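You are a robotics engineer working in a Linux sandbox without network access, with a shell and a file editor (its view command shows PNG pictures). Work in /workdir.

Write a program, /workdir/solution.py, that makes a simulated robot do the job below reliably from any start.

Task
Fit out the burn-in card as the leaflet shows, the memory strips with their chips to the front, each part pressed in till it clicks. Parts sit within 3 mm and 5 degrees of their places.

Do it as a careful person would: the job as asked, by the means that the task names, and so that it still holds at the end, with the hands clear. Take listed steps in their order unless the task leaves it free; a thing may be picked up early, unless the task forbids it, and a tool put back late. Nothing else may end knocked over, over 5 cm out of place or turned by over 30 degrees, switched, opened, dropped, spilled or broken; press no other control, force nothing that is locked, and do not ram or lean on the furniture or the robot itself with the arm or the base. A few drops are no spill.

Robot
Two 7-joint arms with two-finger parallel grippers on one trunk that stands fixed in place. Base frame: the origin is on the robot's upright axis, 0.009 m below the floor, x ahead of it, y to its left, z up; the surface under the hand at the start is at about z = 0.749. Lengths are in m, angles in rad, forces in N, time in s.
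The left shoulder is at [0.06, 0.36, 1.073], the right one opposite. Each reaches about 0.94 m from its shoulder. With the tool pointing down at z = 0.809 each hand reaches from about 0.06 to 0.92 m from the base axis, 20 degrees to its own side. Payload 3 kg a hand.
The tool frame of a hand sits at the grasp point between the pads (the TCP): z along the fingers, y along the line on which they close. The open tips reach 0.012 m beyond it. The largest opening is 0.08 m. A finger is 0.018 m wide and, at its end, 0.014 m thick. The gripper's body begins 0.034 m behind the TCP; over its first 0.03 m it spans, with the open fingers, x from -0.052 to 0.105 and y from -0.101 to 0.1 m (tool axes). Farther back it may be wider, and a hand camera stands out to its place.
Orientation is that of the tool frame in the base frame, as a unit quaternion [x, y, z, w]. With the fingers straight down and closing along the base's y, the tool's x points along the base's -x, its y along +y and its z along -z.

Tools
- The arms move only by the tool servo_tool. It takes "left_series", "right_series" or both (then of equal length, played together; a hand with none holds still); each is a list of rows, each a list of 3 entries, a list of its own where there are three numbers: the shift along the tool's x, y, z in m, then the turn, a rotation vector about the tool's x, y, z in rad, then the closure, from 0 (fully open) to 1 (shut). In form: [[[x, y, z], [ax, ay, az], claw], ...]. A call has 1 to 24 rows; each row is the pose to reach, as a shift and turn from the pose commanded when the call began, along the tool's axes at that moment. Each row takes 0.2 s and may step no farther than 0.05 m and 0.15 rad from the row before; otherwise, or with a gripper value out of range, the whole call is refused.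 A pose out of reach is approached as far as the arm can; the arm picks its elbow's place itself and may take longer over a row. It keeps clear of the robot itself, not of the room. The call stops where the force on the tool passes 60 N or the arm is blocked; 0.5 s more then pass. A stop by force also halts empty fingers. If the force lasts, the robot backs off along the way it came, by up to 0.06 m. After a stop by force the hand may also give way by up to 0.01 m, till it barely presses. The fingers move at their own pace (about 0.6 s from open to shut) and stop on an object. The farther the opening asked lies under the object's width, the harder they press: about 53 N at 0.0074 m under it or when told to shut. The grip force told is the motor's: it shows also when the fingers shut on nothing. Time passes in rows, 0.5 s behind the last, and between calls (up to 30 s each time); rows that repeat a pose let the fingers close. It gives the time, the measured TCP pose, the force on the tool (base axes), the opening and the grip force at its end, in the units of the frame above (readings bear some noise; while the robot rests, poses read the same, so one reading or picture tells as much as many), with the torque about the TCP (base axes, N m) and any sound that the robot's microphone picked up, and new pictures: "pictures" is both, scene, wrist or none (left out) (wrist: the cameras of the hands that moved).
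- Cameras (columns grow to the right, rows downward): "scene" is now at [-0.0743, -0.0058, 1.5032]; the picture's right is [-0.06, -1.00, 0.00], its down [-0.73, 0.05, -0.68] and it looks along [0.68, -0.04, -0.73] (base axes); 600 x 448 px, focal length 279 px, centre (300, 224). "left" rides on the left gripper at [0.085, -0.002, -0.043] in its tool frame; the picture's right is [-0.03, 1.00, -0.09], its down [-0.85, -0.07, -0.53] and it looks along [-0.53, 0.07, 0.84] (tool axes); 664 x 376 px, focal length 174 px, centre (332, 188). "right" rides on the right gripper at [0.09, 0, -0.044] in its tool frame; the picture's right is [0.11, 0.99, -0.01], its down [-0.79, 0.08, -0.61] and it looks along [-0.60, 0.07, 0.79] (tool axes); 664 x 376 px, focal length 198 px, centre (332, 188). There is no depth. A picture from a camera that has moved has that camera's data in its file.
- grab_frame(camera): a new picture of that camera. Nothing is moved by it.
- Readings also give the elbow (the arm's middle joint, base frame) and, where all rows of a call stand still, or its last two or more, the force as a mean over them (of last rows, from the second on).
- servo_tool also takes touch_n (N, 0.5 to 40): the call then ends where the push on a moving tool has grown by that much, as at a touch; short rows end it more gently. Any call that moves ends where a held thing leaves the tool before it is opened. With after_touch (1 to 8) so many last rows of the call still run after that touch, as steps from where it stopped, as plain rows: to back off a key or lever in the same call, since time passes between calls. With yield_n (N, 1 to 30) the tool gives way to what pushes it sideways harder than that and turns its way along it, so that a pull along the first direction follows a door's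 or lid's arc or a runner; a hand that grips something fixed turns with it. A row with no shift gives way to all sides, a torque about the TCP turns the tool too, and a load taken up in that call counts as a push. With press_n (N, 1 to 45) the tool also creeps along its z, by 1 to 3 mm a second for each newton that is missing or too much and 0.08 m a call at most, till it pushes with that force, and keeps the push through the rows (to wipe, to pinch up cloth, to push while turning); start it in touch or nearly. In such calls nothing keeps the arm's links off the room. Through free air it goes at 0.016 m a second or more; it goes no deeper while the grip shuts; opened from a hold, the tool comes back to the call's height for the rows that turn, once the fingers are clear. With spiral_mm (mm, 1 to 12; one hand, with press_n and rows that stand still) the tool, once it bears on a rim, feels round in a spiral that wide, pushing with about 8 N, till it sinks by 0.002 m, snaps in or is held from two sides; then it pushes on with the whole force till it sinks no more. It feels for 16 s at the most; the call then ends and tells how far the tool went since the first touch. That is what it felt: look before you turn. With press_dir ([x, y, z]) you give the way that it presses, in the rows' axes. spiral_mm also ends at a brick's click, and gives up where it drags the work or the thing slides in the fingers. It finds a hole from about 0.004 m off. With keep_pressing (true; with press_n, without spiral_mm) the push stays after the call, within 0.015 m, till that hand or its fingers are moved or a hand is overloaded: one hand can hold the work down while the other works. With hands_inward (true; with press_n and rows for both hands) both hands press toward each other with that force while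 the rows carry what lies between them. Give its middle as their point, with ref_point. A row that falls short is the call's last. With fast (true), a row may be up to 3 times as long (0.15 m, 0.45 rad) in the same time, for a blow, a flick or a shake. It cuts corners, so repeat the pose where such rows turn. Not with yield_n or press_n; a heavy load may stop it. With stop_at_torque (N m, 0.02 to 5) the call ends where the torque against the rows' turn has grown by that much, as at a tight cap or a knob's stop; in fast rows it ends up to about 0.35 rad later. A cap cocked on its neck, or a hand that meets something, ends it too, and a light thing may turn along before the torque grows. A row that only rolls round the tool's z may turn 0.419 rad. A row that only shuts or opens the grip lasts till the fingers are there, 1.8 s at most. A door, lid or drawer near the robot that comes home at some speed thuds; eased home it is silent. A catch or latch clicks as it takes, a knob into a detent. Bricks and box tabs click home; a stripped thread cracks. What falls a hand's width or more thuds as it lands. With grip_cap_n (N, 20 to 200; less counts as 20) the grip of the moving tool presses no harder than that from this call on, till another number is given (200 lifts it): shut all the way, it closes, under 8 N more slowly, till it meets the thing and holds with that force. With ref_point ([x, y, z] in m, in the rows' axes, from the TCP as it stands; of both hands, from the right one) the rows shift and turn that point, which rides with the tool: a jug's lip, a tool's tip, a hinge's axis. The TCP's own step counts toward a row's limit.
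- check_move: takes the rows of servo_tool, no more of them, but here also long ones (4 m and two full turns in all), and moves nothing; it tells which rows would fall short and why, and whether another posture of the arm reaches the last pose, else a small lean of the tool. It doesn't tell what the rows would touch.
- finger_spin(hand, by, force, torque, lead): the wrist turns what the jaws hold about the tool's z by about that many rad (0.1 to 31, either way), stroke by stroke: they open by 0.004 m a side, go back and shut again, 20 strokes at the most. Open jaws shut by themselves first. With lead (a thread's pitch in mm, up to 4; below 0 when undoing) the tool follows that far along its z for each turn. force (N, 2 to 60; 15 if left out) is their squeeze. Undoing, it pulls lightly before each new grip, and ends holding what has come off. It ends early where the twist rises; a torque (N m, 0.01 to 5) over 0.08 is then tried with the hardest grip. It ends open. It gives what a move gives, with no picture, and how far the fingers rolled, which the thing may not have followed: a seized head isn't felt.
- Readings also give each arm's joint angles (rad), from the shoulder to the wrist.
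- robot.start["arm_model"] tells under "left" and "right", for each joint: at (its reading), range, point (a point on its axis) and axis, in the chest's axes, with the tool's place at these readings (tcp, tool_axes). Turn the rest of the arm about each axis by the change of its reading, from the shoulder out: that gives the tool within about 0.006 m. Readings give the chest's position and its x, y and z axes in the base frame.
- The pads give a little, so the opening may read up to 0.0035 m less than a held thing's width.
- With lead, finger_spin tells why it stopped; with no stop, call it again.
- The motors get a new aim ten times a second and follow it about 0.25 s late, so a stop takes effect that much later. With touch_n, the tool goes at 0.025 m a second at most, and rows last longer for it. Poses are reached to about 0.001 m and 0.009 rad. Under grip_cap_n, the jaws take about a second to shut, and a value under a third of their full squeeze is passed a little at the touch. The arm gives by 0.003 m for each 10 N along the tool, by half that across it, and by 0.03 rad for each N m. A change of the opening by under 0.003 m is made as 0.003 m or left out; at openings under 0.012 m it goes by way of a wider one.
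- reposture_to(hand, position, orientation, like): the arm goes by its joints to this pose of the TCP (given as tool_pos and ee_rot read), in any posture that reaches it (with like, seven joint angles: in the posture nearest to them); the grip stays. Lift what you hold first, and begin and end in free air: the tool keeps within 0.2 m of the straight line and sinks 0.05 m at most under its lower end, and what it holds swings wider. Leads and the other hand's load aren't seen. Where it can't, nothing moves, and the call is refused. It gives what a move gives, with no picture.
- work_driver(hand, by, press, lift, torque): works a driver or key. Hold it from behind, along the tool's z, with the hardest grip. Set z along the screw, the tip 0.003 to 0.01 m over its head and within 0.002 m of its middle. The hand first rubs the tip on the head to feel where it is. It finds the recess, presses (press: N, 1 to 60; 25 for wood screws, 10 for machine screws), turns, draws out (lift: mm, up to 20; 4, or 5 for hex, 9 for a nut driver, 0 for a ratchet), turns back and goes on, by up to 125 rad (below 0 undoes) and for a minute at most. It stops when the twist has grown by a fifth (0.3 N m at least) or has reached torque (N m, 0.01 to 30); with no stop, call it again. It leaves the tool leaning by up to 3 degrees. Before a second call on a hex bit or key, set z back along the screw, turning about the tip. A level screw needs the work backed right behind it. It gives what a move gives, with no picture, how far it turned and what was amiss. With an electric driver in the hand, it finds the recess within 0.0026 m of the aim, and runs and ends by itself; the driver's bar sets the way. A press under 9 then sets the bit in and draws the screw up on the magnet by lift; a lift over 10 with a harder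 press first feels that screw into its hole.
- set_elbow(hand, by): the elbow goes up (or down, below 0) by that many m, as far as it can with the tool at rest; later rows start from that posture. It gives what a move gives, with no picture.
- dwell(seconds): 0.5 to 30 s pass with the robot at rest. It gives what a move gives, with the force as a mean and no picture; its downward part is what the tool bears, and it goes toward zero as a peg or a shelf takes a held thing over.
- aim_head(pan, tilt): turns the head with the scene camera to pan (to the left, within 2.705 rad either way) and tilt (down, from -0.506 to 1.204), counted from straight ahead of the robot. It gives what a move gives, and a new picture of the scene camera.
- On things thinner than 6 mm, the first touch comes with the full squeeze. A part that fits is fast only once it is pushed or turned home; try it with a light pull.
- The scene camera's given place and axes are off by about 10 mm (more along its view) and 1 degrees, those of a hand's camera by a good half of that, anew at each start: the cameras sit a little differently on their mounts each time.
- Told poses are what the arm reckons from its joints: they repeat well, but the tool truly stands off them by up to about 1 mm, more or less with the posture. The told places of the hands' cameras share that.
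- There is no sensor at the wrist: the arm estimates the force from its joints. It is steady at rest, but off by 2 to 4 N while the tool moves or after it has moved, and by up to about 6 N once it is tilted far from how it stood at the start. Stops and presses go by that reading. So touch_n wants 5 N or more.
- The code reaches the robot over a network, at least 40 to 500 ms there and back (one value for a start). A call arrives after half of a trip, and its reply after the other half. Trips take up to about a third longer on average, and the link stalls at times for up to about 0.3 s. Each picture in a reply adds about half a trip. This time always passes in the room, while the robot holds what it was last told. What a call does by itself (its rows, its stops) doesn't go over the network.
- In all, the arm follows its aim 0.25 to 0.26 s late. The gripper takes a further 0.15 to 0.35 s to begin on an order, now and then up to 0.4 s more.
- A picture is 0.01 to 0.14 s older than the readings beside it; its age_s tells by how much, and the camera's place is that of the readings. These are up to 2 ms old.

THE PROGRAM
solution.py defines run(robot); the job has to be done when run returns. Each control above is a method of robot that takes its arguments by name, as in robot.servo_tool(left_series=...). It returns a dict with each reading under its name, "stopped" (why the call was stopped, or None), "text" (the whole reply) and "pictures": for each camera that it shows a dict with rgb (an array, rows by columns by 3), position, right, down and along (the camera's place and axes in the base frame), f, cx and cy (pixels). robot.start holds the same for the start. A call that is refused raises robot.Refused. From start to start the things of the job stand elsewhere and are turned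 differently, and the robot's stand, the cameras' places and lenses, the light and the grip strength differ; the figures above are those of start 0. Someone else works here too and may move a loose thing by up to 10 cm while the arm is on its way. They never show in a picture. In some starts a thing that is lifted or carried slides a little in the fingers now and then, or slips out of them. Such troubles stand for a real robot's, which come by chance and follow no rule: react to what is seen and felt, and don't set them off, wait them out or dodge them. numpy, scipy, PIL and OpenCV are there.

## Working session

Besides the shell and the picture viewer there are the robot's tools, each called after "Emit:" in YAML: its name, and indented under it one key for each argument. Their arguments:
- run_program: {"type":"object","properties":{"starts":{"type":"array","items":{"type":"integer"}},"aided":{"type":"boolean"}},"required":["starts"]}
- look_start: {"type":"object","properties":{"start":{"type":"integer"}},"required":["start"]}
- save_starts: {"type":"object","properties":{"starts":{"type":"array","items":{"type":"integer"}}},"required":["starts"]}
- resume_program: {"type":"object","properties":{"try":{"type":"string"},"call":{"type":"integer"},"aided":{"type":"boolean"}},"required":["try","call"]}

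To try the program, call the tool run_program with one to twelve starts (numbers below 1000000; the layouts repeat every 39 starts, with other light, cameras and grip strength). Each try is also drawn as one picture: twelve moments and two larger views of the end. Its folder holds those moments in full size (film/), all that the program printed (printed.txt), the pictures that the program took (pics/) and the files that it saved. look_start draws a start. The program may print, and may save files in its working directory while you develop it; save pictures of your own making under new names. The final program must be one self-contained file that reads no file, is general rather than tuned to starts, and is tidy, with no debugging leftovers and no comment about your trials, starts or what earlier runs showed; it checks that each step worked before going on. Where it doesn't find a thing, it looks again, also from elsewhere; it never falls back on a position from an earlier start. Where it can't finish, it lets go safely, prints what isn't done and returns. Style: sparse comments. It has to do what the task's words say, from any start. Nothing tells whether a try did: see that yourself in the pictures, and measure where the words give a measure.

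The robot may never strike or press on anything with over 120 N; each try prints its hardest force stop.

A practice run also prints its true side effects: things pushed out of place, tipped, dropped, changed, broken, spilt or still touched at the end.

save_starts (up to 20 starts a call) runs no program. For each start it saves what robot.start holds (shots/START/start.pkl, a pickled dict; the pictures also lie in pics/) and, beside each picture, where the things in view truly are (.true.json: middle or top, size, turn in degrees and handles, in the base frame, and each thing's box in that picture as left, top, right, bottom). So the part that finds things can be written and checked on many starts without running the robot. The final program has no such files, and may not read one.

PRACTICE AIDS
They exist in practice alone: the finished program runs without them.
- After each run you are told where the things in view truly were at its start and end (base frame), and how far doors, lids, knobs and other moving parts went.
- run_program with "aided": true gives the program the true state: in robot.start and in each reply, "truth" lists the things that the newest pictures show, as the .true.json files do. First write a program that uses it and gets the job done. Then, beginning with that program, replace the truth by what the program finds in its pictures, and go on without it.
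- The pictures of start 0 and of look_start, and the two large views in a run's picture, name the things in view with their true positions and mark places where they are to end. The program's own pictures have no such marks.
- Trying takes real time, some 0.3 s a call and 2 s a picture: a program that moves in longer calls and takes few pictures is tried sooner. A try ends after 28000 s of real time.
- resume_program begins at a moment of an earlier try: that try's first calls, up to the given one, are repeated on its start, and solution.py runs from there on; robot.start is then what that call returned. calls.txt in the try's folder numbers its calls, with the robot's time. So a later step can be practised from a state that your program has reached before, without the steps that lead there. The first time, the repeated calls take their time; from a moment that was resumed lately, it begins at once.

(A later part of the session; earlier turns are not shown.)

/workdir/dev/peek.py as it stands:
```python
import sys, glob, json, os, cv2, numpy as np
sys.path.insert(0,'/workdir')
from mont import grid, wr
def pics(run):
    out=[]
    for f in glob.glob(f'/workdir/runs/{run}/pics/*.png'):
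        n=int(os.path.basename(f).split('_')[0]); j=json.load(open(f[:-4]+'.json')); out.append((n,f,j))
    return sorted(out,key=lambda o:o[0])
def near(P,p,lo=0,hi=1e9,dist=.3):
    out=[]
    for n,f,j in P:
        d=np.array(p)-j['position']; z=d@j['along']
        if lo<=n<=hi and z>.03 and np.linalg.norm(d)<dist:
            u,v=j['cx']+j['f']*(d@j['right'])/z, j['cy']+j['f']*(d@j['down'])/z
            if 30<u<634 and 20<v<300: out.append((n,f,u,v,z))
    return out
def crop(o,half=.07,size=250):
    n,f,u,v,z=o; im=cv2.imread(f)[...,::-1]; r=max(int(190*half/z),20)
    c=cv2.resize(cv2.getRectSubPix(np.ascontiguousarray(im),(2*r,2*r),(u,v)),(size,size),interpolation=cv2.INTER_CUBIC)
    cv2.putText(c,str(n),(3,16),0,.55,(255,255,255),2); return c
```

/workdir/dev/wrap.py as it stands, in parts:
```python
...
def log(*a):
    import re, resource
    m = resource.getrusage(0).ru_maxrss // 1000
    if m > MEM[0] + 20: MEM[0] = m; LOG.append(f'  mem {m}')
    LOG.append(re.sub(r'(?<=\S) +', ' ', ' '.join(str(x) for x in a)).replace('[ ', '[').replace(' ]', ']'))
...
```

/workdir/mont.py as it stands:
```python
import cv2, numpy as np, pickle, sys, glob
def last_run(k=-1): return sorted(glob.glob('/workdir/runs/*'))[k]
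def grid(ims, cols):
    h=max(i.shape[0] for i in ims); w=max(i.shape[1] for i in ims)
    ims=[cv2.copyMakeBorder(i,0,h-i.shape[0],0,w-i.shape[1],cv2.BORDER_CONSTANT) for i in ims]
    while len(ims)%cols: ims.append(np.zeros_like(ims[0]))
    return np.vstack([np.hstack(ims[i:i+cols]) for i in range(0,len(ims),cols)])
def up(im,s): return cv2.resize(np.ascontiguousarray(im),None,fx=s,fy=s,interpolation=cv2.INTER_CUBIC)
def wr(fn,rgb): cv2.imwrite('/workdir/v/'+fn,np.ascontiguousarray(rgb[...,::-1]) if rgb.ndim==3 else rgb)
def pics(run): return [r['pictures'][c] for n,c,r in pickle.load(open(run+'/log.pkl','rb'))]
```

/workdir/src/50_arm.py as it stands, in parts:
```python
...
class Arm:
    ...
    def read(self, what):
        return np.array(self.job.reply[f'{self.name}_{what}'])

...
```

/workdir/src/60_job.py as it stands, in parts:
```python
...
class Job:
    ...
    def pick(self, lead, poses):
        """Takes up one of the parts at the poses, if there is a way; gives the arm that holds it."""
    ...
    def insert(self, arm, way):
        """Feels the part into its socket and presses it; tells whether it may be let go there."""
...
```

```bash
cd /workdir && cat > /tmp/b.py <<'E'
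import glob,re,collections
tilts=collections.defaultdict(collections.Counter)
for f in sorted(glob.glob('/workdir/runs/0[2-5]*/log.txt')):
    L=open(f).read().split('\n'); kind=None; pick=closed=''
    for i,l in enumerate(L):
        m=re.match(r'(\w+) \(.*\) t ',l)
        if m: kind=m.group(1)
        if l.startswith(('  pick','  taker')): pick=l
        if l.startswith('  closed'):
            closed=l
            if kind=='strip' and float(l.split()[1])>20 and pick.startswith('  pick'):
                print('FLAT',f.split('/')[3],pick[:62],'|',L[i-1][:22],'|',l[:24],'|',L[i+1][:50])
        m=re.match(r'  fitted off .* tilt (\d+)/',l)
        if m:
            tilts[kind][int(m.group(1))]+=1
            if int(m.group(1))>=3: print(kind,f.split('/')[3],pick[:60],closed[:24],L[i-1][:50],l)
for k,v in tilts.items(): print(k,sorted(v.items()))
E
python3 /tmp/b.py | sort | cut -c1-250; cat > /tmp/a.py <<'E'
import sys; sys.path.insert(0,'/workdir/dev')
from peek import *
P=pics('058_start126')
N=near(P,(.76,.14,.734),0,dist=.2)
print(len(N), [o[0] for o in N][-20:])
wr('a.png',grid([crop(o,.1,400) for o in N[-8:]],4))
E
python3 /tmp/a.py
```

```text
FLAT 020_start3   pick left 6.9 w 28 tilt 0 grip [45. 10. 0.] off [0.5 0.1 0.4 |   down True 0.9 [1.1 1 |   closed 28.3 28.3 16.6  |   seat cost [inf]
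FLAT 020_start3   pick left 7.2 w 28 tilt 0 grip [45. 10. 0.] off [-0. -1. 0.3 |   down True 0.6 [0.8 - |   closed 28.3 28.3 16.7  |   seat cost [inf]
FLAT 020_start3   pick left 7.4 w 28 tilt 1 grip [45. -11.2 0.] off [-0.5 -0.8 |   down True 0.6 [-0.5  |   closed 28.3 12.3 17.1  | TROUBLE the fingers missed it
FLAT 020_start3   pick left 7.9 w 28 tilt 0 grip [45. 11.2 0.] off [0.7 -0.5 0 |   down True -0.2 [1.3  |   closed 28.3 28.3 16.8  |   seat cost [inf]
FLAT 020_start3   pick left 9.0 w 28 tilt 0 grip [32. 10. 0.] off [0.1 -0.5 0. |   down True 0.5 [1.5 1 |   closed 28.3 28.3 16.7  |   seat cost [inf]
FLAT 020_start3   pick right 5.8 w 28 tilt 10 grip [-47.62 10.9 0.] off [-0.4  |   down True 0.7 [-1. - |   closed 28.3 28.3 17.2  |   seat cost [inf]
FLAT 020_start3   pick right 6.6 w 28 tilt 1 grip [-45. -11.2 0.] off [0.3 -0. |   down True 1.1 [0.7 - |   closed 28.3 12.3 16.9  | TROUBLE the fingers missed it
FLAT 020_start3   pick right 6.7 w 28 tilt 0 grip [-45. 10. 0.] off [0.4 -0.7  |   down True 1.0 [0.4 - |   closed 28.3 28.3 16.7  |   seat cost [inf]
FLAT 020_start3   pick right 6.9 w 28 tilt 0 grip [45. 10. 0.] off [0.5 0.2 0. |   down True 1.3 [-0.3  |   closed 28.3 28.3 16.9  |   seat cost [inf]
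FLAT 020_start3   pick right 7.3 w 28 tilt 0 grip [-45. -10. 0.] off [0.1 -1.1 |   down True 1.3 [-0.8  |   closed 28.3 28.0 18.1  | ! right [365. 45. 782.] stopped in row 2 (right ha
FLAT 020_start3   pick right 7.3 w 28 tilt 0 grip [-45. 10. 0.] off [-0.2 0.1  |   down True 1.2 [-0.7  |   closed 28.3 28.3 17.6  |   seat cost [inf]
FLAT 020_start3   pick right 7.3 w 28 tilt 0 grip [-45. 11.2 0.] off [-0.2 -0. |   down True 0.6 [-1.1  |   closed 28.3 28.3 17.3  |   seat cost [inf]
FLAT 020_start3   pick right 7.3 w 28 tilt 0 grip [-45. 11.2 0.] off [0.4 -0.7 |   down True 0.4 [-0.4  |   closed 28.3 28.0 18.4  |   seat cost [inf]
FLAT 020_start3   pick right 9.4 w 28 tilt 0 grip [-32. 11.2 0.] off [-0.2 -0. |   down True 0.1 [-1.8  |   closed 28.3 28.3 17.0  |   seat cost [inf]
FLAT 021_start3   pick left 6.9 w 28 tilt 0 grip [45. 10. 0.] off [0.2 -0.3 0. |   down True 0.9 [1.1 0 |   closed 28.3 28.3 16.6  |   seat cost [inf]
FLAT 021_start3   pick left 6.9 w 28 tilt 0 grip [45. 10. 0.] off [0.2 -0.6 0. |   down True 1.1 [1.4 - |   closed 28.3 28.3 17.2  |   seat cost [inf]
FLAT 021_start3   pick left 6.9 w 28 tilt 0 grip [45. 10. 0.] off [0.5 -0.5 0. |   down True 1.0 [2.1 - |   closed 28.3 28.3 17.1  |   seat cost [inf]
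FLAT 021_start3   pick left 6.9 w 28 tilt 0 grip [45. 10. 0.] off [0.7 -0.4 -0 |   down True 0.8 [0.4 - |   closed 28.3 28.3 16.8  |   seat cost [inf]
FLAT 021_start3   pick left 7.2 w 28 tilt 0 grip [45. 10. 0.] off [0. -0.7 0.2 |   down True 1.2 [0. -0 |   closed 28.3 28.3 16.7  |   seat cost [inf]
FLAT 021_start3   pick left 7.2 w 28 tilt 0 grip [45. 10. 0.] off [0.7 -0.9 0. |   down True 0.9 [1.2 0 |   closed 28.3 28.3 16.5  |   seat cost [inf]
FLAT 021_start3   pick left 7.7 w 28 tilt 0 grip [45. 11.2 0.] off [0.7 -1.4 0 |   down True -0.1 [1.3  |   closed 28.3 28.3 16.1  |   seat cost [inf]
FLAT 021_start3   pick right 6.7 w 28 tilt 0 grip [-45. 10. 0.] off [0.3 -0.8  |   down True 0.9 [-0.1  |   closed 28.3 28.3 17.4  |   seat cost [inf]
FLAT 021_start3   pick right 6.8 w 28 tilt 0 grip [-45. 10. 0.] off [-0.3 -0.7 |   down True 1.0 [0.9 0 |   closed 28.3 28.3 18.3  |   seat cost [inf]
FLAT 021_start3   pick right 6.8 w 28 tilt 0 grip [-45. 10. 0.] off [0. -1. 0. |   down True 0.9 [0.2 - |   closed 28.3 28.0 17.9  |   seat cost [inf]
FLAT 021_start3   pick right 6.8 w 28 tilt 0 grip [-45. 10. 0.] off [0.5 -0.4  |   down True 1.1 [-1.5  |   closed 28.3 28.3 17.4  |   seat cost [inf]
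FLAT 021_start3   pick right 7.1 w 28 tilt 0 grip [-45. 10. 0.] off [0. -0.6 - |   down True 0.7 [-0.2  |   closed 28.3 28.3 17.2  |   seat cost [inf]
FLAT 021_start3   pick right 7.1 w 28 tilt 0 grip [-45. 10. 0.] off [0.2 -0.8  |   down True 1.1 [-0.4  |   closed 28.3 28.3 16.7  |   seat cost [inf]
FLAT 021_start3   pick right 7.1 w 28 tilt 0 grip [-45. 10. 0.] off [0.4 -0.6  |   down True 1.0 [0.6 0 |   closed 28.3 28.3 16.9  |   seat cost [inf]
FLAT 021_start3   pick right 7.3 w 28 tilt 0 grip [-45. 10. 0.] off [-0.1 -0.3 |   down True 0.7 [-1.5  |   closed 28.3 28.3 16.7  |   seat cost [inf]
FLAT 022_start4   pick left 6.3 w 30 tilt 0 grip [45. 10. 0.] off [-0.2 0.2 -0 |   down True 0.7 [-0.7  |   closed 29.7 29.7 19.4  |   seat cost [inf]
FLAT 022_start4   pick left 6.4 w 30 tilt 0 grip [45. 10. 0.] off [-0.2 0.1 0. |   down True 1.0 [1.3 0 |   closed 29.7 29.7 17.9  |   seat cost [inf]
FLAT 022_start4   pick left 7.8 w 30 tilt 0 grip [-45. 10. 0.] off [-0.1 0.3 - |   down True 0.7 [0.3 - |   closed 29.7 29.7 19.2  |   seat cost [inf]
FLAT 023_start9   pick left 7.8 w 30 tilt 0 grip [-45. 11.2 0.] off [-0.9 -0.9 |   down False 0.0 [0.3  |   closed 30.1 30.0 17.4  |   seat cost [inf]
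FLAT 023_start9   pick right 7.1 w 30 tilt 1 grip [34.29 10.2 0.] off [0.4 -1. |   down True -3.0 [-0.3 |   closed 30.1 30.0 17.7  |   seat cost [inf]
FLAT 025_start15   pick left 7.5 w 30 tilt 0 grip [45. -11.2 0.] off [0.5 -0.1  |   down True 0.8 [0.7 1 |   closed 29.8 29.7 18.8  | ! left [430. -143. 784.] stopped in row 2 (left ha
FLAT 025_start15   pick left 8.6 w 30 tilt 0 grip [-32. -11.2 0.] off [-0.1 0.4 |   down True 0.8 [0.9 0 |   closed 29.8 29.7 18.2  |   seat cost [inf]
FLAT 025_start17   pick left 7.8 w 29 tilt 0 grip [45. -11.2 0.] off [0.1 -0.2  |   down True 0.6 [-2.9  |   closed 29.5 29.2 17.4  | ! left [384. -107. 774.] stopped in row 2 (left ha
FLAT 025_start17   pick right 6.9 w 29 tilt 0 grip [-45. 11.2 0.] off [-0.7 -0. |   down True 0.7 [0.8 - |   closed 29.5 29.2 17.9  |   seat cost [inf]
FLAT 025_start17   pick right 7.4 w 29 tilt 0 grip [-45. 11.2 0.] off [0.2 -0.9 |   down True 0.3 [1.2 - |   closed 29.5 29.2 18.5  |   seat cost [inf]
FLAT 025_start18   pick left 6.3 w 29 tilt 0 grip [-45. 10. 0.] off [-0.2 -0.4  |   down True 1.4 [1.6 - |   closed 28.6 28.6 16.4  |   seat cost [inf]
FLAT 025_start18   pick left 7.2 w 29 tilt 4 grip [-47.62 -10.9 0.] off [-0.1 0 |   down True -3.0 [2.5  |   closed 28.6 28.6 16.0  |   seat cost [inf]
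FLAT 027_start46   pick left 11.6 w 29 tilt 7 grip [10. 10. 0.] off [-0.2 0.7 0 |   down True -3.0 [0.5  |   closed 28.6 28.5 19.7  |   seat cost [inf]
FLAT 027_start46   pick right 6.1 w 29 tilt 0 grip [45. 10. 0.] off [0.1 -0.4 0 |   down True 1.5 [-0.6  |   closed 28.6 28.5 20.1  |   seat cost [inf]
FLAT 027_start46   pick right 6.4 w 29 tilt 0 grip [45. 10. 0.] off [0.7 -0.3 0 |   down True 1.3 [-0.8  |   closed 28.6 28.5 20.6  |   seat cost [inf]
FLAT 027_start46   pick right 6.6 w 29 tilt 0 grip [45. 10. 0.] off [0.2 0.6 0. |   down True -3.0 [-2.1 |   closed 28.6 0.0 14.8 [ | TROUBLE the fingers missed it
FLAT 027_start46   pick right 7.7 w 29 tilt 0 grip [45. 11.2 0.] off [0.8 0. 0. |   down True -3.0 [-1.7 |   closed 28.6 0.0 16.0 [ | TROUBLE the fingers missed it
FLAT 027_start46   pick right 8.7 w 29 tilt 0 grip [-45. 10. 0.] off [0.3 0.1 0 |   down True -3.0 [0. 0 |   closed 28.6 0.0 16.0 [ | TROUBLE the fingers missed it
FLAT 027_start46   pick right 9.0 w 29 tilt 0 grip [32. 10. 0.] off [0.5 0.2 0. | ! right [552. 56. 748. |   closed 28.6 9.1 1.1 [0 | TROUBLE the fingers missed it
FLAT 028_start42   pick left 11.3 w 28 tilt 17 grip [-46.54 4.79 0.] off [0.9 0 |   down True -3.0 [0.4  |   closed 28.3 28.3 17.3  |   seat cost [inf]
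FLAT 028_start42   pick left 7.9 w 28 tilt 21 grip [-47.62 10.9 0.] off [0.8 0. |   down False 0.0 [1.3  |   closed 28.3 28.1 18.4  |   seat cost [inf]
FLAT 028_start42   pick left 8.5 w 28 tilt 25 grip [-36.57 6.91 0.] off [0.1 0. |   down True -3.0 [1.1  |   closed 28.3 28.4 17.5  |   seat cost [inf]
FLAT 028_start42   pick right 15.8 rough w 28 tilt 0 grip [-59.87 10.82 2.88] o |   down False 0.0 [-0.2 |   closed 27.5 0.0 27.6 [ | TROUBLE the fingers missed it
FLAT 028_start42   pick right 7.3 w 28 tilt 12 grip [-45. 5.5 0.] off [0.7 -0.2 |   down False 0.0 [0.1  |   closed 28.3 28.3 18.2  |   seat cost [inf]
FLAT 028_start56   pick left 7.4 w 29 tilt 0 grip [45. 11.2 0.] off [0.8 0.2 0. |   down True -3.0 [-1.9 |   closed 29.3 29.4 18.1  |   seat cost [inf]
FLAT 028_start56   pick right 5.7 w 29 tilt 12 grip [-47.09 7.94 0.] off [0.6 - |   down False 0.0 [-0.6 |   closed 29.3 29.4 17.9  |   seat cost [inf]
FLAT 028_start56   pick right 8.5 w 29 tilt 12 grip [-47.62 10.9 0.] off [0.2 - |   down False 0.0 [-0.4 |   closed 29.3 29.4 17.7  |   seat cost [inf]
FLAT 030_start18   pick left 7.1 w 29 tilt 0 grip [-45. 10. 0.] off [0. 0.1 -0. |   down True 1.7 [0.4 - |   closed 28.7 28.6 16.2  |   seat cost [inf]
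FLAT 031_start39   pick left 6.1 w 30 tilt 14 grip [-23.17 -5.19 0.] off [-0. 0 |   down False 0.0 [-0.4 |   closed 29.9 30.1 18.0  |   seat cost [inf]
FLAT 031_start39   pick left 8.0 w 30 tilt 0 grip [-45. 11.2 0.] off [-0.5 0.1  |   down True -3.0 [-1.7 |   closed 29.9 29.7 17.7  |   seat cost [inf]
FLAT 031_start51   pick left 6.4 w 30 tilt 0 grip [-45. 10. 0.] off [1.8 -1. -0 |   down True -3.0 [-1.4 |   closed 30.1 30.1 17.9  |   seat cost [inf]
FLAT 031_start52   pick right 5.3 w 30 tilt 16 grip [26.82 6.45 0.] off [1.6 0. |   down False 0.0 [0.4  |   closed 29.8 30.0 16.2  |   seat cost [inf]
FLAT 032_start41   pick left 22.3 rough w 25 tilt 45 grip [70.36 9.02 4.82] off |   down False 0.0 [-2.  |   closed 25.0 3.6 19.7 [ |   lost at [561. 151. 785.]
FLAT 032_start47   pick left 5.4 w 30 tilt 4 grip [47.09 7.94 0.] off [-0.5 1.1 |   down True -3.0 [0.6  |   closed 29.6 29.9 17.6  |   seat cost [inf]
FLAT 032_start47   pick left 6.1 w 30 tilt 24 grip [15.06 6.09 0.] off [-1.5 -0 |   down True -3.0 [0.9  |   closed 29.6 29.9 17.7  | ! left [675. 78. 796.] stopped in row 7 (left hand
FLAT 032_start47   pick right 6.5 w 30 tilt 0 grip [-45. 10. 0.] off [-0.8 0.3  |   down True 1.0 [-0.7  |   closed 29.6 29.4 17.7  |   seat cost [inf]
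FLAT 032_start53   pick left 12.5 w 30 tilt 17 grip [34.03 -8.72 0.] off [0.4 0 |   down True -3.0 [-3.4 |   closed 30.0 30.1 20.1  |   seat cost [inf]
FLAT 032_start53   pick left 18.6 rough w 21 tilt 30 grip [-68.23 -8.83 10.56]  |   down True -3.0 [-0.6 |   closed 21.0 2.0 22.1 [ |   lost at [764. 166. 802.]
FLAT 032_start53   pick right 6.0 w 30 tilt 10 grip [47.62 -10.9 0.] off [-0.1  |   down True 1.0 [0. 1. |   closed 30.0 29.9 20.3  | ! right [557. 58. 768.] stopped in row 3 (right ha
FLAT 032_start53   pick right 7.5 w 30 tilt 0 grip [32. -10. 0.] off [-0. -1.3  |   down True -3.0 [-0.5 |   closed 30.0 29.9 20.6  |   seat cost [inf]
FLAT 032_start94   pick left 10.3 w 29 tilt 9 grip [45. 11.2 0.] off [1. 1.5 -2 |   down True -3.0 [-1.3 |   closed 29.0 0.0 2.4 [1 | TROUBLE the fingers missed it
FLAT 032_start94   pick left 6.8 w 29 tilt 0 grip [-45. 11.2 0.] off [0.3 -0.8  |   down True -3.0 [-1.4 |   closed 29.0 28.8 18.3  |   seat cost [inf]
FLAT 032_start94   pick right 6.1 w 29 tilt 0 grip [-45. -10. 0.] off [0.6 -0.5 |   down False 0.0 [-1.2 |   closed 29.0 28.8 18.3  |   seat cost [inf]
FLAT 032_start94   pick right 6.4 w 29 tilt 0 grip [45. 10. 0.] off [-0.6 -1.5  |   down True 0.8 [-1.2  |   closed 29.0 28.8 18.2  | ! right [693. 20. 805.] stopped in row 3 (right ha
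FLAT 032_start94   pick right 7.0 w 29 tilt 0 grip [-45. 11.2 0.] off [0.6 -0.3 |   down True -3.0 [-2.5 |   closed 29.0 28.8 19.0  |   seat cost [inf]
FLAT 033_start133   pick left 5.1 w 29 tilt 5 grip [36.57 6.91 0.] off [-0. -0.  |   down False 0.0 [-0.1 |   closed 28.9 29.2 21.2  |   seat cost [inf]
FLAT 033_start133   pick left 6.8 w 29 tilt 0 grip [45. 10. 0.] off [0.4 0.8 -0. |   down True 0.8 [-0.6  |   closed 28.9 28.8 20.6  |   seat cost [inf]
FLAT 033_start80   pick right 7.3 w 28 tilt 0 grip [45. 11.2 0.] off [-0.2 0.2  |   down True -3.0 [-2.5 |   closed 28.4 28.2 16.8  |   seat cost [inf]
FLAT 033_start80   pick right 7.8 w 28 tilt 24 grip [-47.62 -10.9 0.] off [-0.1 |   down True -3.0 [-4.8 |   closed 28.4 28.2 18.3  |   seat cost [inf]
FLAT 033_start92   pick left 16.2 rough w 29 tilt 0 grip [18.42 12.59 -2.96] of |   down True -3.0 [-3.1 |   closed 29.4 0.0 6.4 [6 | TROUBLE the fingers missed it
FLAT 033_start92   pick left 6.0 w 30 tilt 14 grip [-45. 10. 0.] off [-0.5 0.3  |   down False 0.0 [-0.1 |   closed 30.0 29.9 18.9  |   seat cost [inf]
FLAT 033_start92   pick right 8.1 w 30 tilt 13 grip [45. 11.2 0.] off [-0.4 -0. |   down True 1.0 [-0.3  |   closed 30.0 29.9 18.8  |   seat cost [inf]
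FLAT 034_start21   pick left 8.2 w 29 tilt 0 grip [-45. 11.2 0.]  |   down True 0.0 [0.5 - |   closed 28.7 28.7 17.6  |   seat cost [inf]
FLAT 034_start23   pick left 16.1 w 29 tilt 0 grip [32. 11.2 0.]  |   down True 1.5 [1.8 0 |   closed 28.9 0.0 38.3 [ | TROUBLE the fingers missed it
FLAT 034_start23   pick right 15.5 rough w 25 tilt 0 grip [-54.02 9.54 -5.88]  |   down True -3.0 [-1.3 |   closed 24.7 0.9 0.0 [- |   held right [-4.6 -2. -1.6 -0.3 1.8 1.1] 0.11 
FLAT 034_start23   pick right 16.9 rough w 29 tilt 0 grip [-60. 11.17 0.]  |   down True -3.0 [-3.5 |   closed 28.9 28.8 17.6  | TROUBLE it has to be laid in the open first
FLAT 034_start23   pick right 5.7 w 29 tilt 10 grip [-47.62 10.9 0.]  |   down True -3.0 [-1.1 |   closed 28.9 28.8 15.8  |   seat cost [inf]
FLAT 035_start24   pick right 12.4 w 30 tilt 0 grip [0. 11.2 0.]  |   down True 3.5 [0.3 - |   closed 29.6 29.7 16.1  |   seat cost [inf]
FLAT 035_start24   pick right 12.4 w 30 tilt 0 grip [0. 11.2 0.]  |   down True 3.6 [-1.3  |   closed 29.6 29.7 15.8  |   seat cost [inf]
FLAT 035_start24   pick right 13.2 w 30 tilt 0 grip [-32. 11.2 0.]  |   down True 3.0 [-0.7  |   closed 29.6 29.7 16.1  |   seat cost [inf]
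FLAT 035_start24   pick right 13.9 w 30 tilt 0 grip [32. 11.2 0.]  |   down True 3.4 [-1.3  |   closed 29.6 29.9 16.4  |   seat cost [inf]
FLAT 035_start24   pick right 14.1 w 30 tilt 0 grip [45. 10. 0.]  |   down True 4.0 [1.1 0 |   closed 29.6 29.9 16.3  |   seat cost [inf]
FLAT 035_start24   pick right 14.7 w 30 tilt 10 grip [-8.11 11.58 0.]  |   down True 4.3 [0. 0. |   closed 29.6 29.7 16.3  |   seat cost [inf]
FLAT 035_start24   pick right 15.5 w 30 tilt 0 grip [-45. 11.2 0.]  |   down True 3.2 [0.4 - |   closed 29.6 29.7 16.6  |   seat cost [inf]
FLAT 035_start24   pick right 15.8 w 30 tilt 10 grip [-12.23 11.76 0.]  |   down True 4.0 [0.1 - |   closed 29.6 29.7 16.0  |   seat cost [inf]
FLAT 035_start24   pick right 8.8 w 30 tilt 0 grip [-45. 11.2 0.]  |   down True 3.1 [0.1 - |   closed 29.6 29.7 16.4  |   seat cost [inf]
FLAT 035_start25   pick left 6.6 w 30 tilt 5 grip [45. 10. 0.]  |   down True 4.6 [-0.2  |   closed 29.5 29.4 17.5  |   seat cost [inf]
FLAT 043_start69   pick left 8.4 w 28 tilt 0 grip [-45. 11.2 0.] off [1.7 0.1 1 |   down True 3.0 [-1.3  |   closed 28.0 27.8 18.1  |   seat cost [inf]
FLAT 044_start44   pick left 16.2 rough w 30 tilt 12 grip [-63.36 -10.68 -0.37] |   down False 0.0 [0.6  |   closed 29.8 29.7 18.4  | TROUBLE it has to be laid in the open first
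FLAT 044_start44   pick left 6.1 w 30 tilt 10 grip [-47.09 -7.94 0.] off [-0.2  |   down False 0.0 [0.6  |   closed 29.8 29.7 18.1  |   seat cost [inf]
FLAT 044_start44   pick left 7.3 w 30 tilt 17 grip [-47.09 7.94 0.] off [1.3 -0 |   down False 0.0 [-0.2 |   closed 29.8 29.7 18.6  |   seat cost [inf]
FLAT 044_start59   pick left 7.0 w 29 tilt 0 grip [-45. 11.2 0.] off [1.1 0. 0. |   down True 2.9 [1.5 1 |   closed 28.8 28.5 17.2  |   seat cost [inf]
FLAT 044_start59   pick right 6.1 w 29 tilt 10 grip [47.62 10.9 0.] off [0.5 -0 |   down True 0.0 [-2.2  |   closed 28.8 28.5 17.1  |   seat cost [inf]
FLAT 044_start59   pick right 6.8 w 29 tilt 10 grip [-47.62 10.9 0.] off [0.7 0 |   down True 0.0 [-1.3  |   closed 28.8 28.5 16.6  |   seat cost [inf]
FLAT 044_start66   pick left 6.5 w 28 tilt 5 grip [-34.03 -8.72 0.] off [-0. 0. |   down False 0.0 [0.5  |   closed 28.2 28.1 18.0  |   seat cost [inf]
FLAT 044_start66   pick right 5.6 w 28 tilt 9 grip [47.09 -7.94 0.] off [0.2 0. |   down True 0.0 [0.7 0 |   closed 28.2 28.6 17.7  |   seat cost [inf]
FLAT 044_start66   pick right 6.0 w 28 tilt 3 grip [-47.62 -10.9 0.] off [0.3 0 |   down True 0.0 [-1.1  |   closed 28.2 28.1 17.8  |   seat cost [inf]
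FLAT 058_start126   pick left 11.0 w 30 tilt 0 grip [-45. 11.2 0.] off [0.7 -0.6 |   down True 0.0 [-0.4  |   closed 29.8 29.9 16.4  | ! left [757. 180. 763.] stopped in row 5 (left han
FLAT 058_start126   pick left 14.7 w 30 tilt 0 grip [-45. 10. 0.] off [0.6 -0.8  |   down True 3.7 [1.4 0 |   closed 29.8 29.9 16.2  | ! left [753. 180. 763.] stopped in row 5 (left han
FLAT 058_start126   pick left 17.3 w 30 tilt 0 grip [-45. 11.2 0.] off [0.3 0. 1 |   down True 0.0 [0.3 1 |   closed 29.8 29.9 16.6  | ! left [756. 180. 763.] stopped in row 5 (left han
FLAT 058_start126   pick left 20.4 w 30 tilt 0 grip [-45. 11.2 0.] off [1.1 -0.5 |   down True 0.0 [-1.5  |   closed 29.8 29.9 16.5  | ! left [749. 181. 763.] stopped in row 5 (left han
FLAT 058_start126   pick left 21.8 w 30 tilt 0 grip [-45. 11.2 0.] off [0.8 -0.3 |   down True 0.0 [2.9 0 |   closed 29.8 29.9 15.8  | ! left [753. 180. 762.] stopped in row 5 (left han
FLAT 058_start126   pick left 22.9 w 30 tilt 0 grip [-45. 10. 0.] off [0.9 -0.4  |   down True 0.0 [1.3 - |   closed 29.8 29.9 16.5  | ! left [751. 180. 762.] stopped in row 5 (left han
FLAT 058_start126   pick left 8.2 w 30 tilt 0 grip [-45. 11.2 0.] off [1. -0.5 1 |   down True 0.0 [-0.5  |   closed 29.8 29.9 17.3  | ! left [763. 181. 763.] stopped in row 5 (left han
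FLAT 058_start126   pick left 8.2 w 30 tilt 0 grip [-45. 11.2 0.] off [1.2 -1.1  |   down True 0.0 [3.9 0 |   closed 29.8 29.9 16.2  | ! left [759. 180. 763.] stopped in row 5 (left han
flash [(0, 65)]
fuse [(0, 67)]
link 020_start3   taker 2.9 w 27 [0. -4.38 12.03] [0. 0.34 -0.94]   closed 27.3 26.0 45.9    pressed True [1.1 0.2 0.5 0.1 0.5 0.1]   fitted off [0.2 -1.1 -0.5] yaw -1 tilt 4/0
link 021_start1   taker 2.3 w 29 [0. -3.83 10.52] [0. 0.34 -0.94]   closed 28.7 27.6 34.9    pressed True [1.2 -0. 0.8 -0.1 -0.4 -0.2]   fitted off [1.2 0.4 -0.4] yaw 0 tilt 4/0
link 021_start3   taker 3.2 w 27 [0. -0.93 14.24] [0. 0.34 -0.94]   closed 27.2 26.0 45.9    pressed True [0.9 -0.5 1.5 -0. 0.2 0.2]   fitted off [0.3 -2.1 0.1] yaw -1 tilt 6/0
link 022_start2   taker 2.1 w 27 [0. -1.99 11.72] [0. -0.17 -0.98]   closed 27.3 26.4 27.2    pressed True [-0. 0.9 1.4 0.1 -0. -0.2]   fitted off [-0.4 0.7 -0.7] yaw 0 tilt 4/0
link 022_start3   taker 3.0 w 27 [0. 8.83 4.03] [0. -0.17 -0.98]   closed 27.2 26.2 46.6    pressed True [1.5 0.2 2. 0. -0. 0.1]   fitted off [-1.1 0.1 -1.9] yaw -1 tilt 3/0
link 022_start4   taker 1.2 w 9 [0. 0. 10.] [0. 0. -1.]   closed 8.9 8.3 23.2 [-   pressed True [-0.4 -1.7 -1.7 -0.2 0.1 0.]   fitted off [-0.2 -0.3 -0.8] yaw -0 tilt 3/0
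link 022_start5   taker 2.3 w 29 [0. -1.72 13.3] [0. -0.17 -0.98]   closed 28.6 27.3 65.9    pressed True [0.4 -0.3 0.7 0.1 -0.6 0.1]   fitted off [1.1 -0.7 -0.2] yaw 0 tilt 3/0
link 023_start6   taker 2.3 w 29 [0. 3.83 10.52] [0. -0.34 -0.94]   closed 28.5 27.8 23.1    pressed True [0.7 0.3 0.1 -0. -0.2 0.]   fitted off [0.6 0.9 0.6] yaw 0 tilt 4/0
link 029_start15   taker 2.4 w 29 [0. 2.22 12.61] [0. -0.17 -0.98]   closed 28.8 27.7 39.9     push [2.6 0.3 6.6] [3. -1. 15.] -0.4   fitted off [0.3 -0.4 -0.8] yaw -0 tilt 3/0
link 029_start19   taker 2.0 w 27 [0. -1.94 11.03] [0. 0.17 -0.98]   closed 27.1 26.0 27.1    pressed True [0.4 0.1 1.5 0.5 -0.2 -0.1]   fitted off [-1. 0.2 -0.5] yaw 1 tilt 3/0
link 043_start30   taker 2.8 w 27 [0. -6.92 6.81] [0. -0.17 -0.98]   closed 27.1 26.0 62.2    pressed True [-0. 0. 3.8 -0.3 -0. -0.1]   fitted off [0. 0.2 -2.] yaw 0 tilt 3/0
link 043_start69   taker 2.9 w 27 [0. -6.92 6.81] [0. -0.17 -0.98]   closed 27.0 25.9 64.8    pressed True [1. 0.3 -0. -0.5 0.1 0.2]   fitted off [0.7 0.2 0.4] yaw -1 tilt 4/0
link [(0, 34), (1, 14), (2, 5), (3, 6), (4, 5), (6, 1)]
relay [(0, 36)]
sink [(0, 30)]
strip 022_start3   pick right 2.4 w 2 tilt 0 grip [0. 0. 10.] off [-0. -0.9 -   closed 2.3 2.0 46.5 [-   pressed True [-0.8 0.4 0.1 0.6 -1. -0.1]   fitted off [-1. -0.3 -0.2] yaw 0 tilt 3/0
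strip 023_start8   pick left 2.7 w 2 tilt 0 grip [0. 0. 10.] off [0.4 -0.4 0.   closed 2.4 1.9 29.2 [0   pressed True [0. -0.2 -0. -0.2 0. 0.1]   fitted off [-0.3 0. 0.5] yaw -0 tilt 4/0
strip 024_start9   pick left 7.4 w 2 tilt 0 grip [-20. 0. 16.] off [0.4 -0.7    closed 2.4 2.0 25.8 [1   pressed True [-0.8 -0.4 -0.3 -0.3 -0.2 -0.3]   fitted off [-2. -1.6 -0.7] yaw -1 tilt 6/0
strip 025_start17   pick left 11.4 w 2 tilt 10 grip [-6.55 0. 20.45] off [1.5    closed 2.4 1.6 24.2 [-   pressed True [-1.3 0.9 -0.1 -0. -0.2 0.3]   fitted off [-1.1 -0.1 -0.2] yaw -0 tilt 3/0
strip 026_start40   pick left 2.9 w 2 tilt 10 grip [-1.94 0. 11.03] off [-0.5    closed 2.4 2.2 22.6 [-   pressed True [-0.2 0.1 -0.1 0.2 -0. -0.]   fitted off [-1.2 -0. 0.6] yaw -0 tilt 4/0
strip 028_start56   pick left 1.7 w 2 tilt 0 grip [0. 0. 10.] off [-1.1 0.4 0.   closed 2.3 2.1 22.5 [0   pressed True [0.3 -0.5 0.6 -0.1 0.1 0.1]   fitted off [-1.2 -0.3 1.2] yaw -0 tilt 3/0
strip 030_start18   pick left 2.7 w 2 tilt 0 grip [0. 0. 11.2] off [0.9 0.3 -0   closed 2.3 1.6 61.2 [1   pressed True [0.1 0.4 -0.2 -0.2 0. 0.]   fitted off [-0.4 0.3 -0.1] yaw 0 tilt 4/0
strip 030_start40   pick left 7.5 w 2 tilt 10 grip [2.22 0. 12.61] off [0.1 0.   closed 2.4 2.2 22.6 [1   pressed True [-0.6 0.1 -0.1 -0.2 0.2 -0.]   fitted off [-1.1 -0.2 0.6] yaw -0 tilt 3/0
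strip 030_start49   pick left 6.5 w 2 tilt 0 grip [20. 0. 11.2] off [-0.1 -0.5   closed 2.4 1.6 63.7 [0   pressed True [-0.5 -0.2 0.5 -0.2 -0.3 -0.4]   fitted off [-0.8 0.1 0.2] yaw -0 tilt 3/0
strip 033_start86   pick left 3.5 w 2 tilt 0 grip [0. 0. 10.] off [-0.5 0.3 -0   closed 2.4 1.8 47.5 [-   pressed True [-0.5 0.4 -0. 0. -0.2 0.3]   fitted off [-1.4 0.1 0.7] yaw -0 tilt 4/0
strip 043_start50   pick left 2.6 w 2 tilt 0 grip [0. 0. 10.] off [1. -0.6 -0.   closed 2.4 2.0 43.1 [-   pressed True [-0.7 -0.2 0.4 -0.1 -0.4 -0.2]   fitted off [-1.3 -1.2 0.5] yaw -0 tilt 5/0
strip 044_start66   taker 1.2 w 2 [-1.74 0. 9.85] [0.17 0. -0.98]   closed 2.3 1.8 37.4 [1    push [7.9 -3.8 25.] [4. -0. 37.] -0.1   fitted off [2.3 0.2 1.5] yaw -0 tilt 8/0
strip 046_start32   pick left 2.5 w 2 tilt 0 grip [0. 0. 14.5] off [0.3 0.2 0.   closed 2.3 1.9 22.4 [0   pressed True [-0.8 0.1 0.7 0.1 -0.2 -0.1]   fitted off [-1. 0.6 -0.1] yaw -0 tilt 3/0
strip 058_start126   pick left 5.7 w 2 tilt 20 grip [-5.47 0. 15.04] off [-0.1    closed 2.4 1.7 57.0 [1   pressed True [-0.3 0.2 0.4 -0.1 -0.1 -0.3]   fitted off [-0.9 -0.1 1.3] yaw -0 tilt 5/0
strip [(0, 32), (1, 120), (2, 55), (3, 6), (4, 4), (5, 2), (6, 1), (8, 1)]
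65 [1691, 1822, 1824, 1833, 1835, 1838, 1924, 1926, 1930, 1932, 1935, 1937, 1940, 2025, 2027, 2030, 2032, 2037, 2039, 2042]
```

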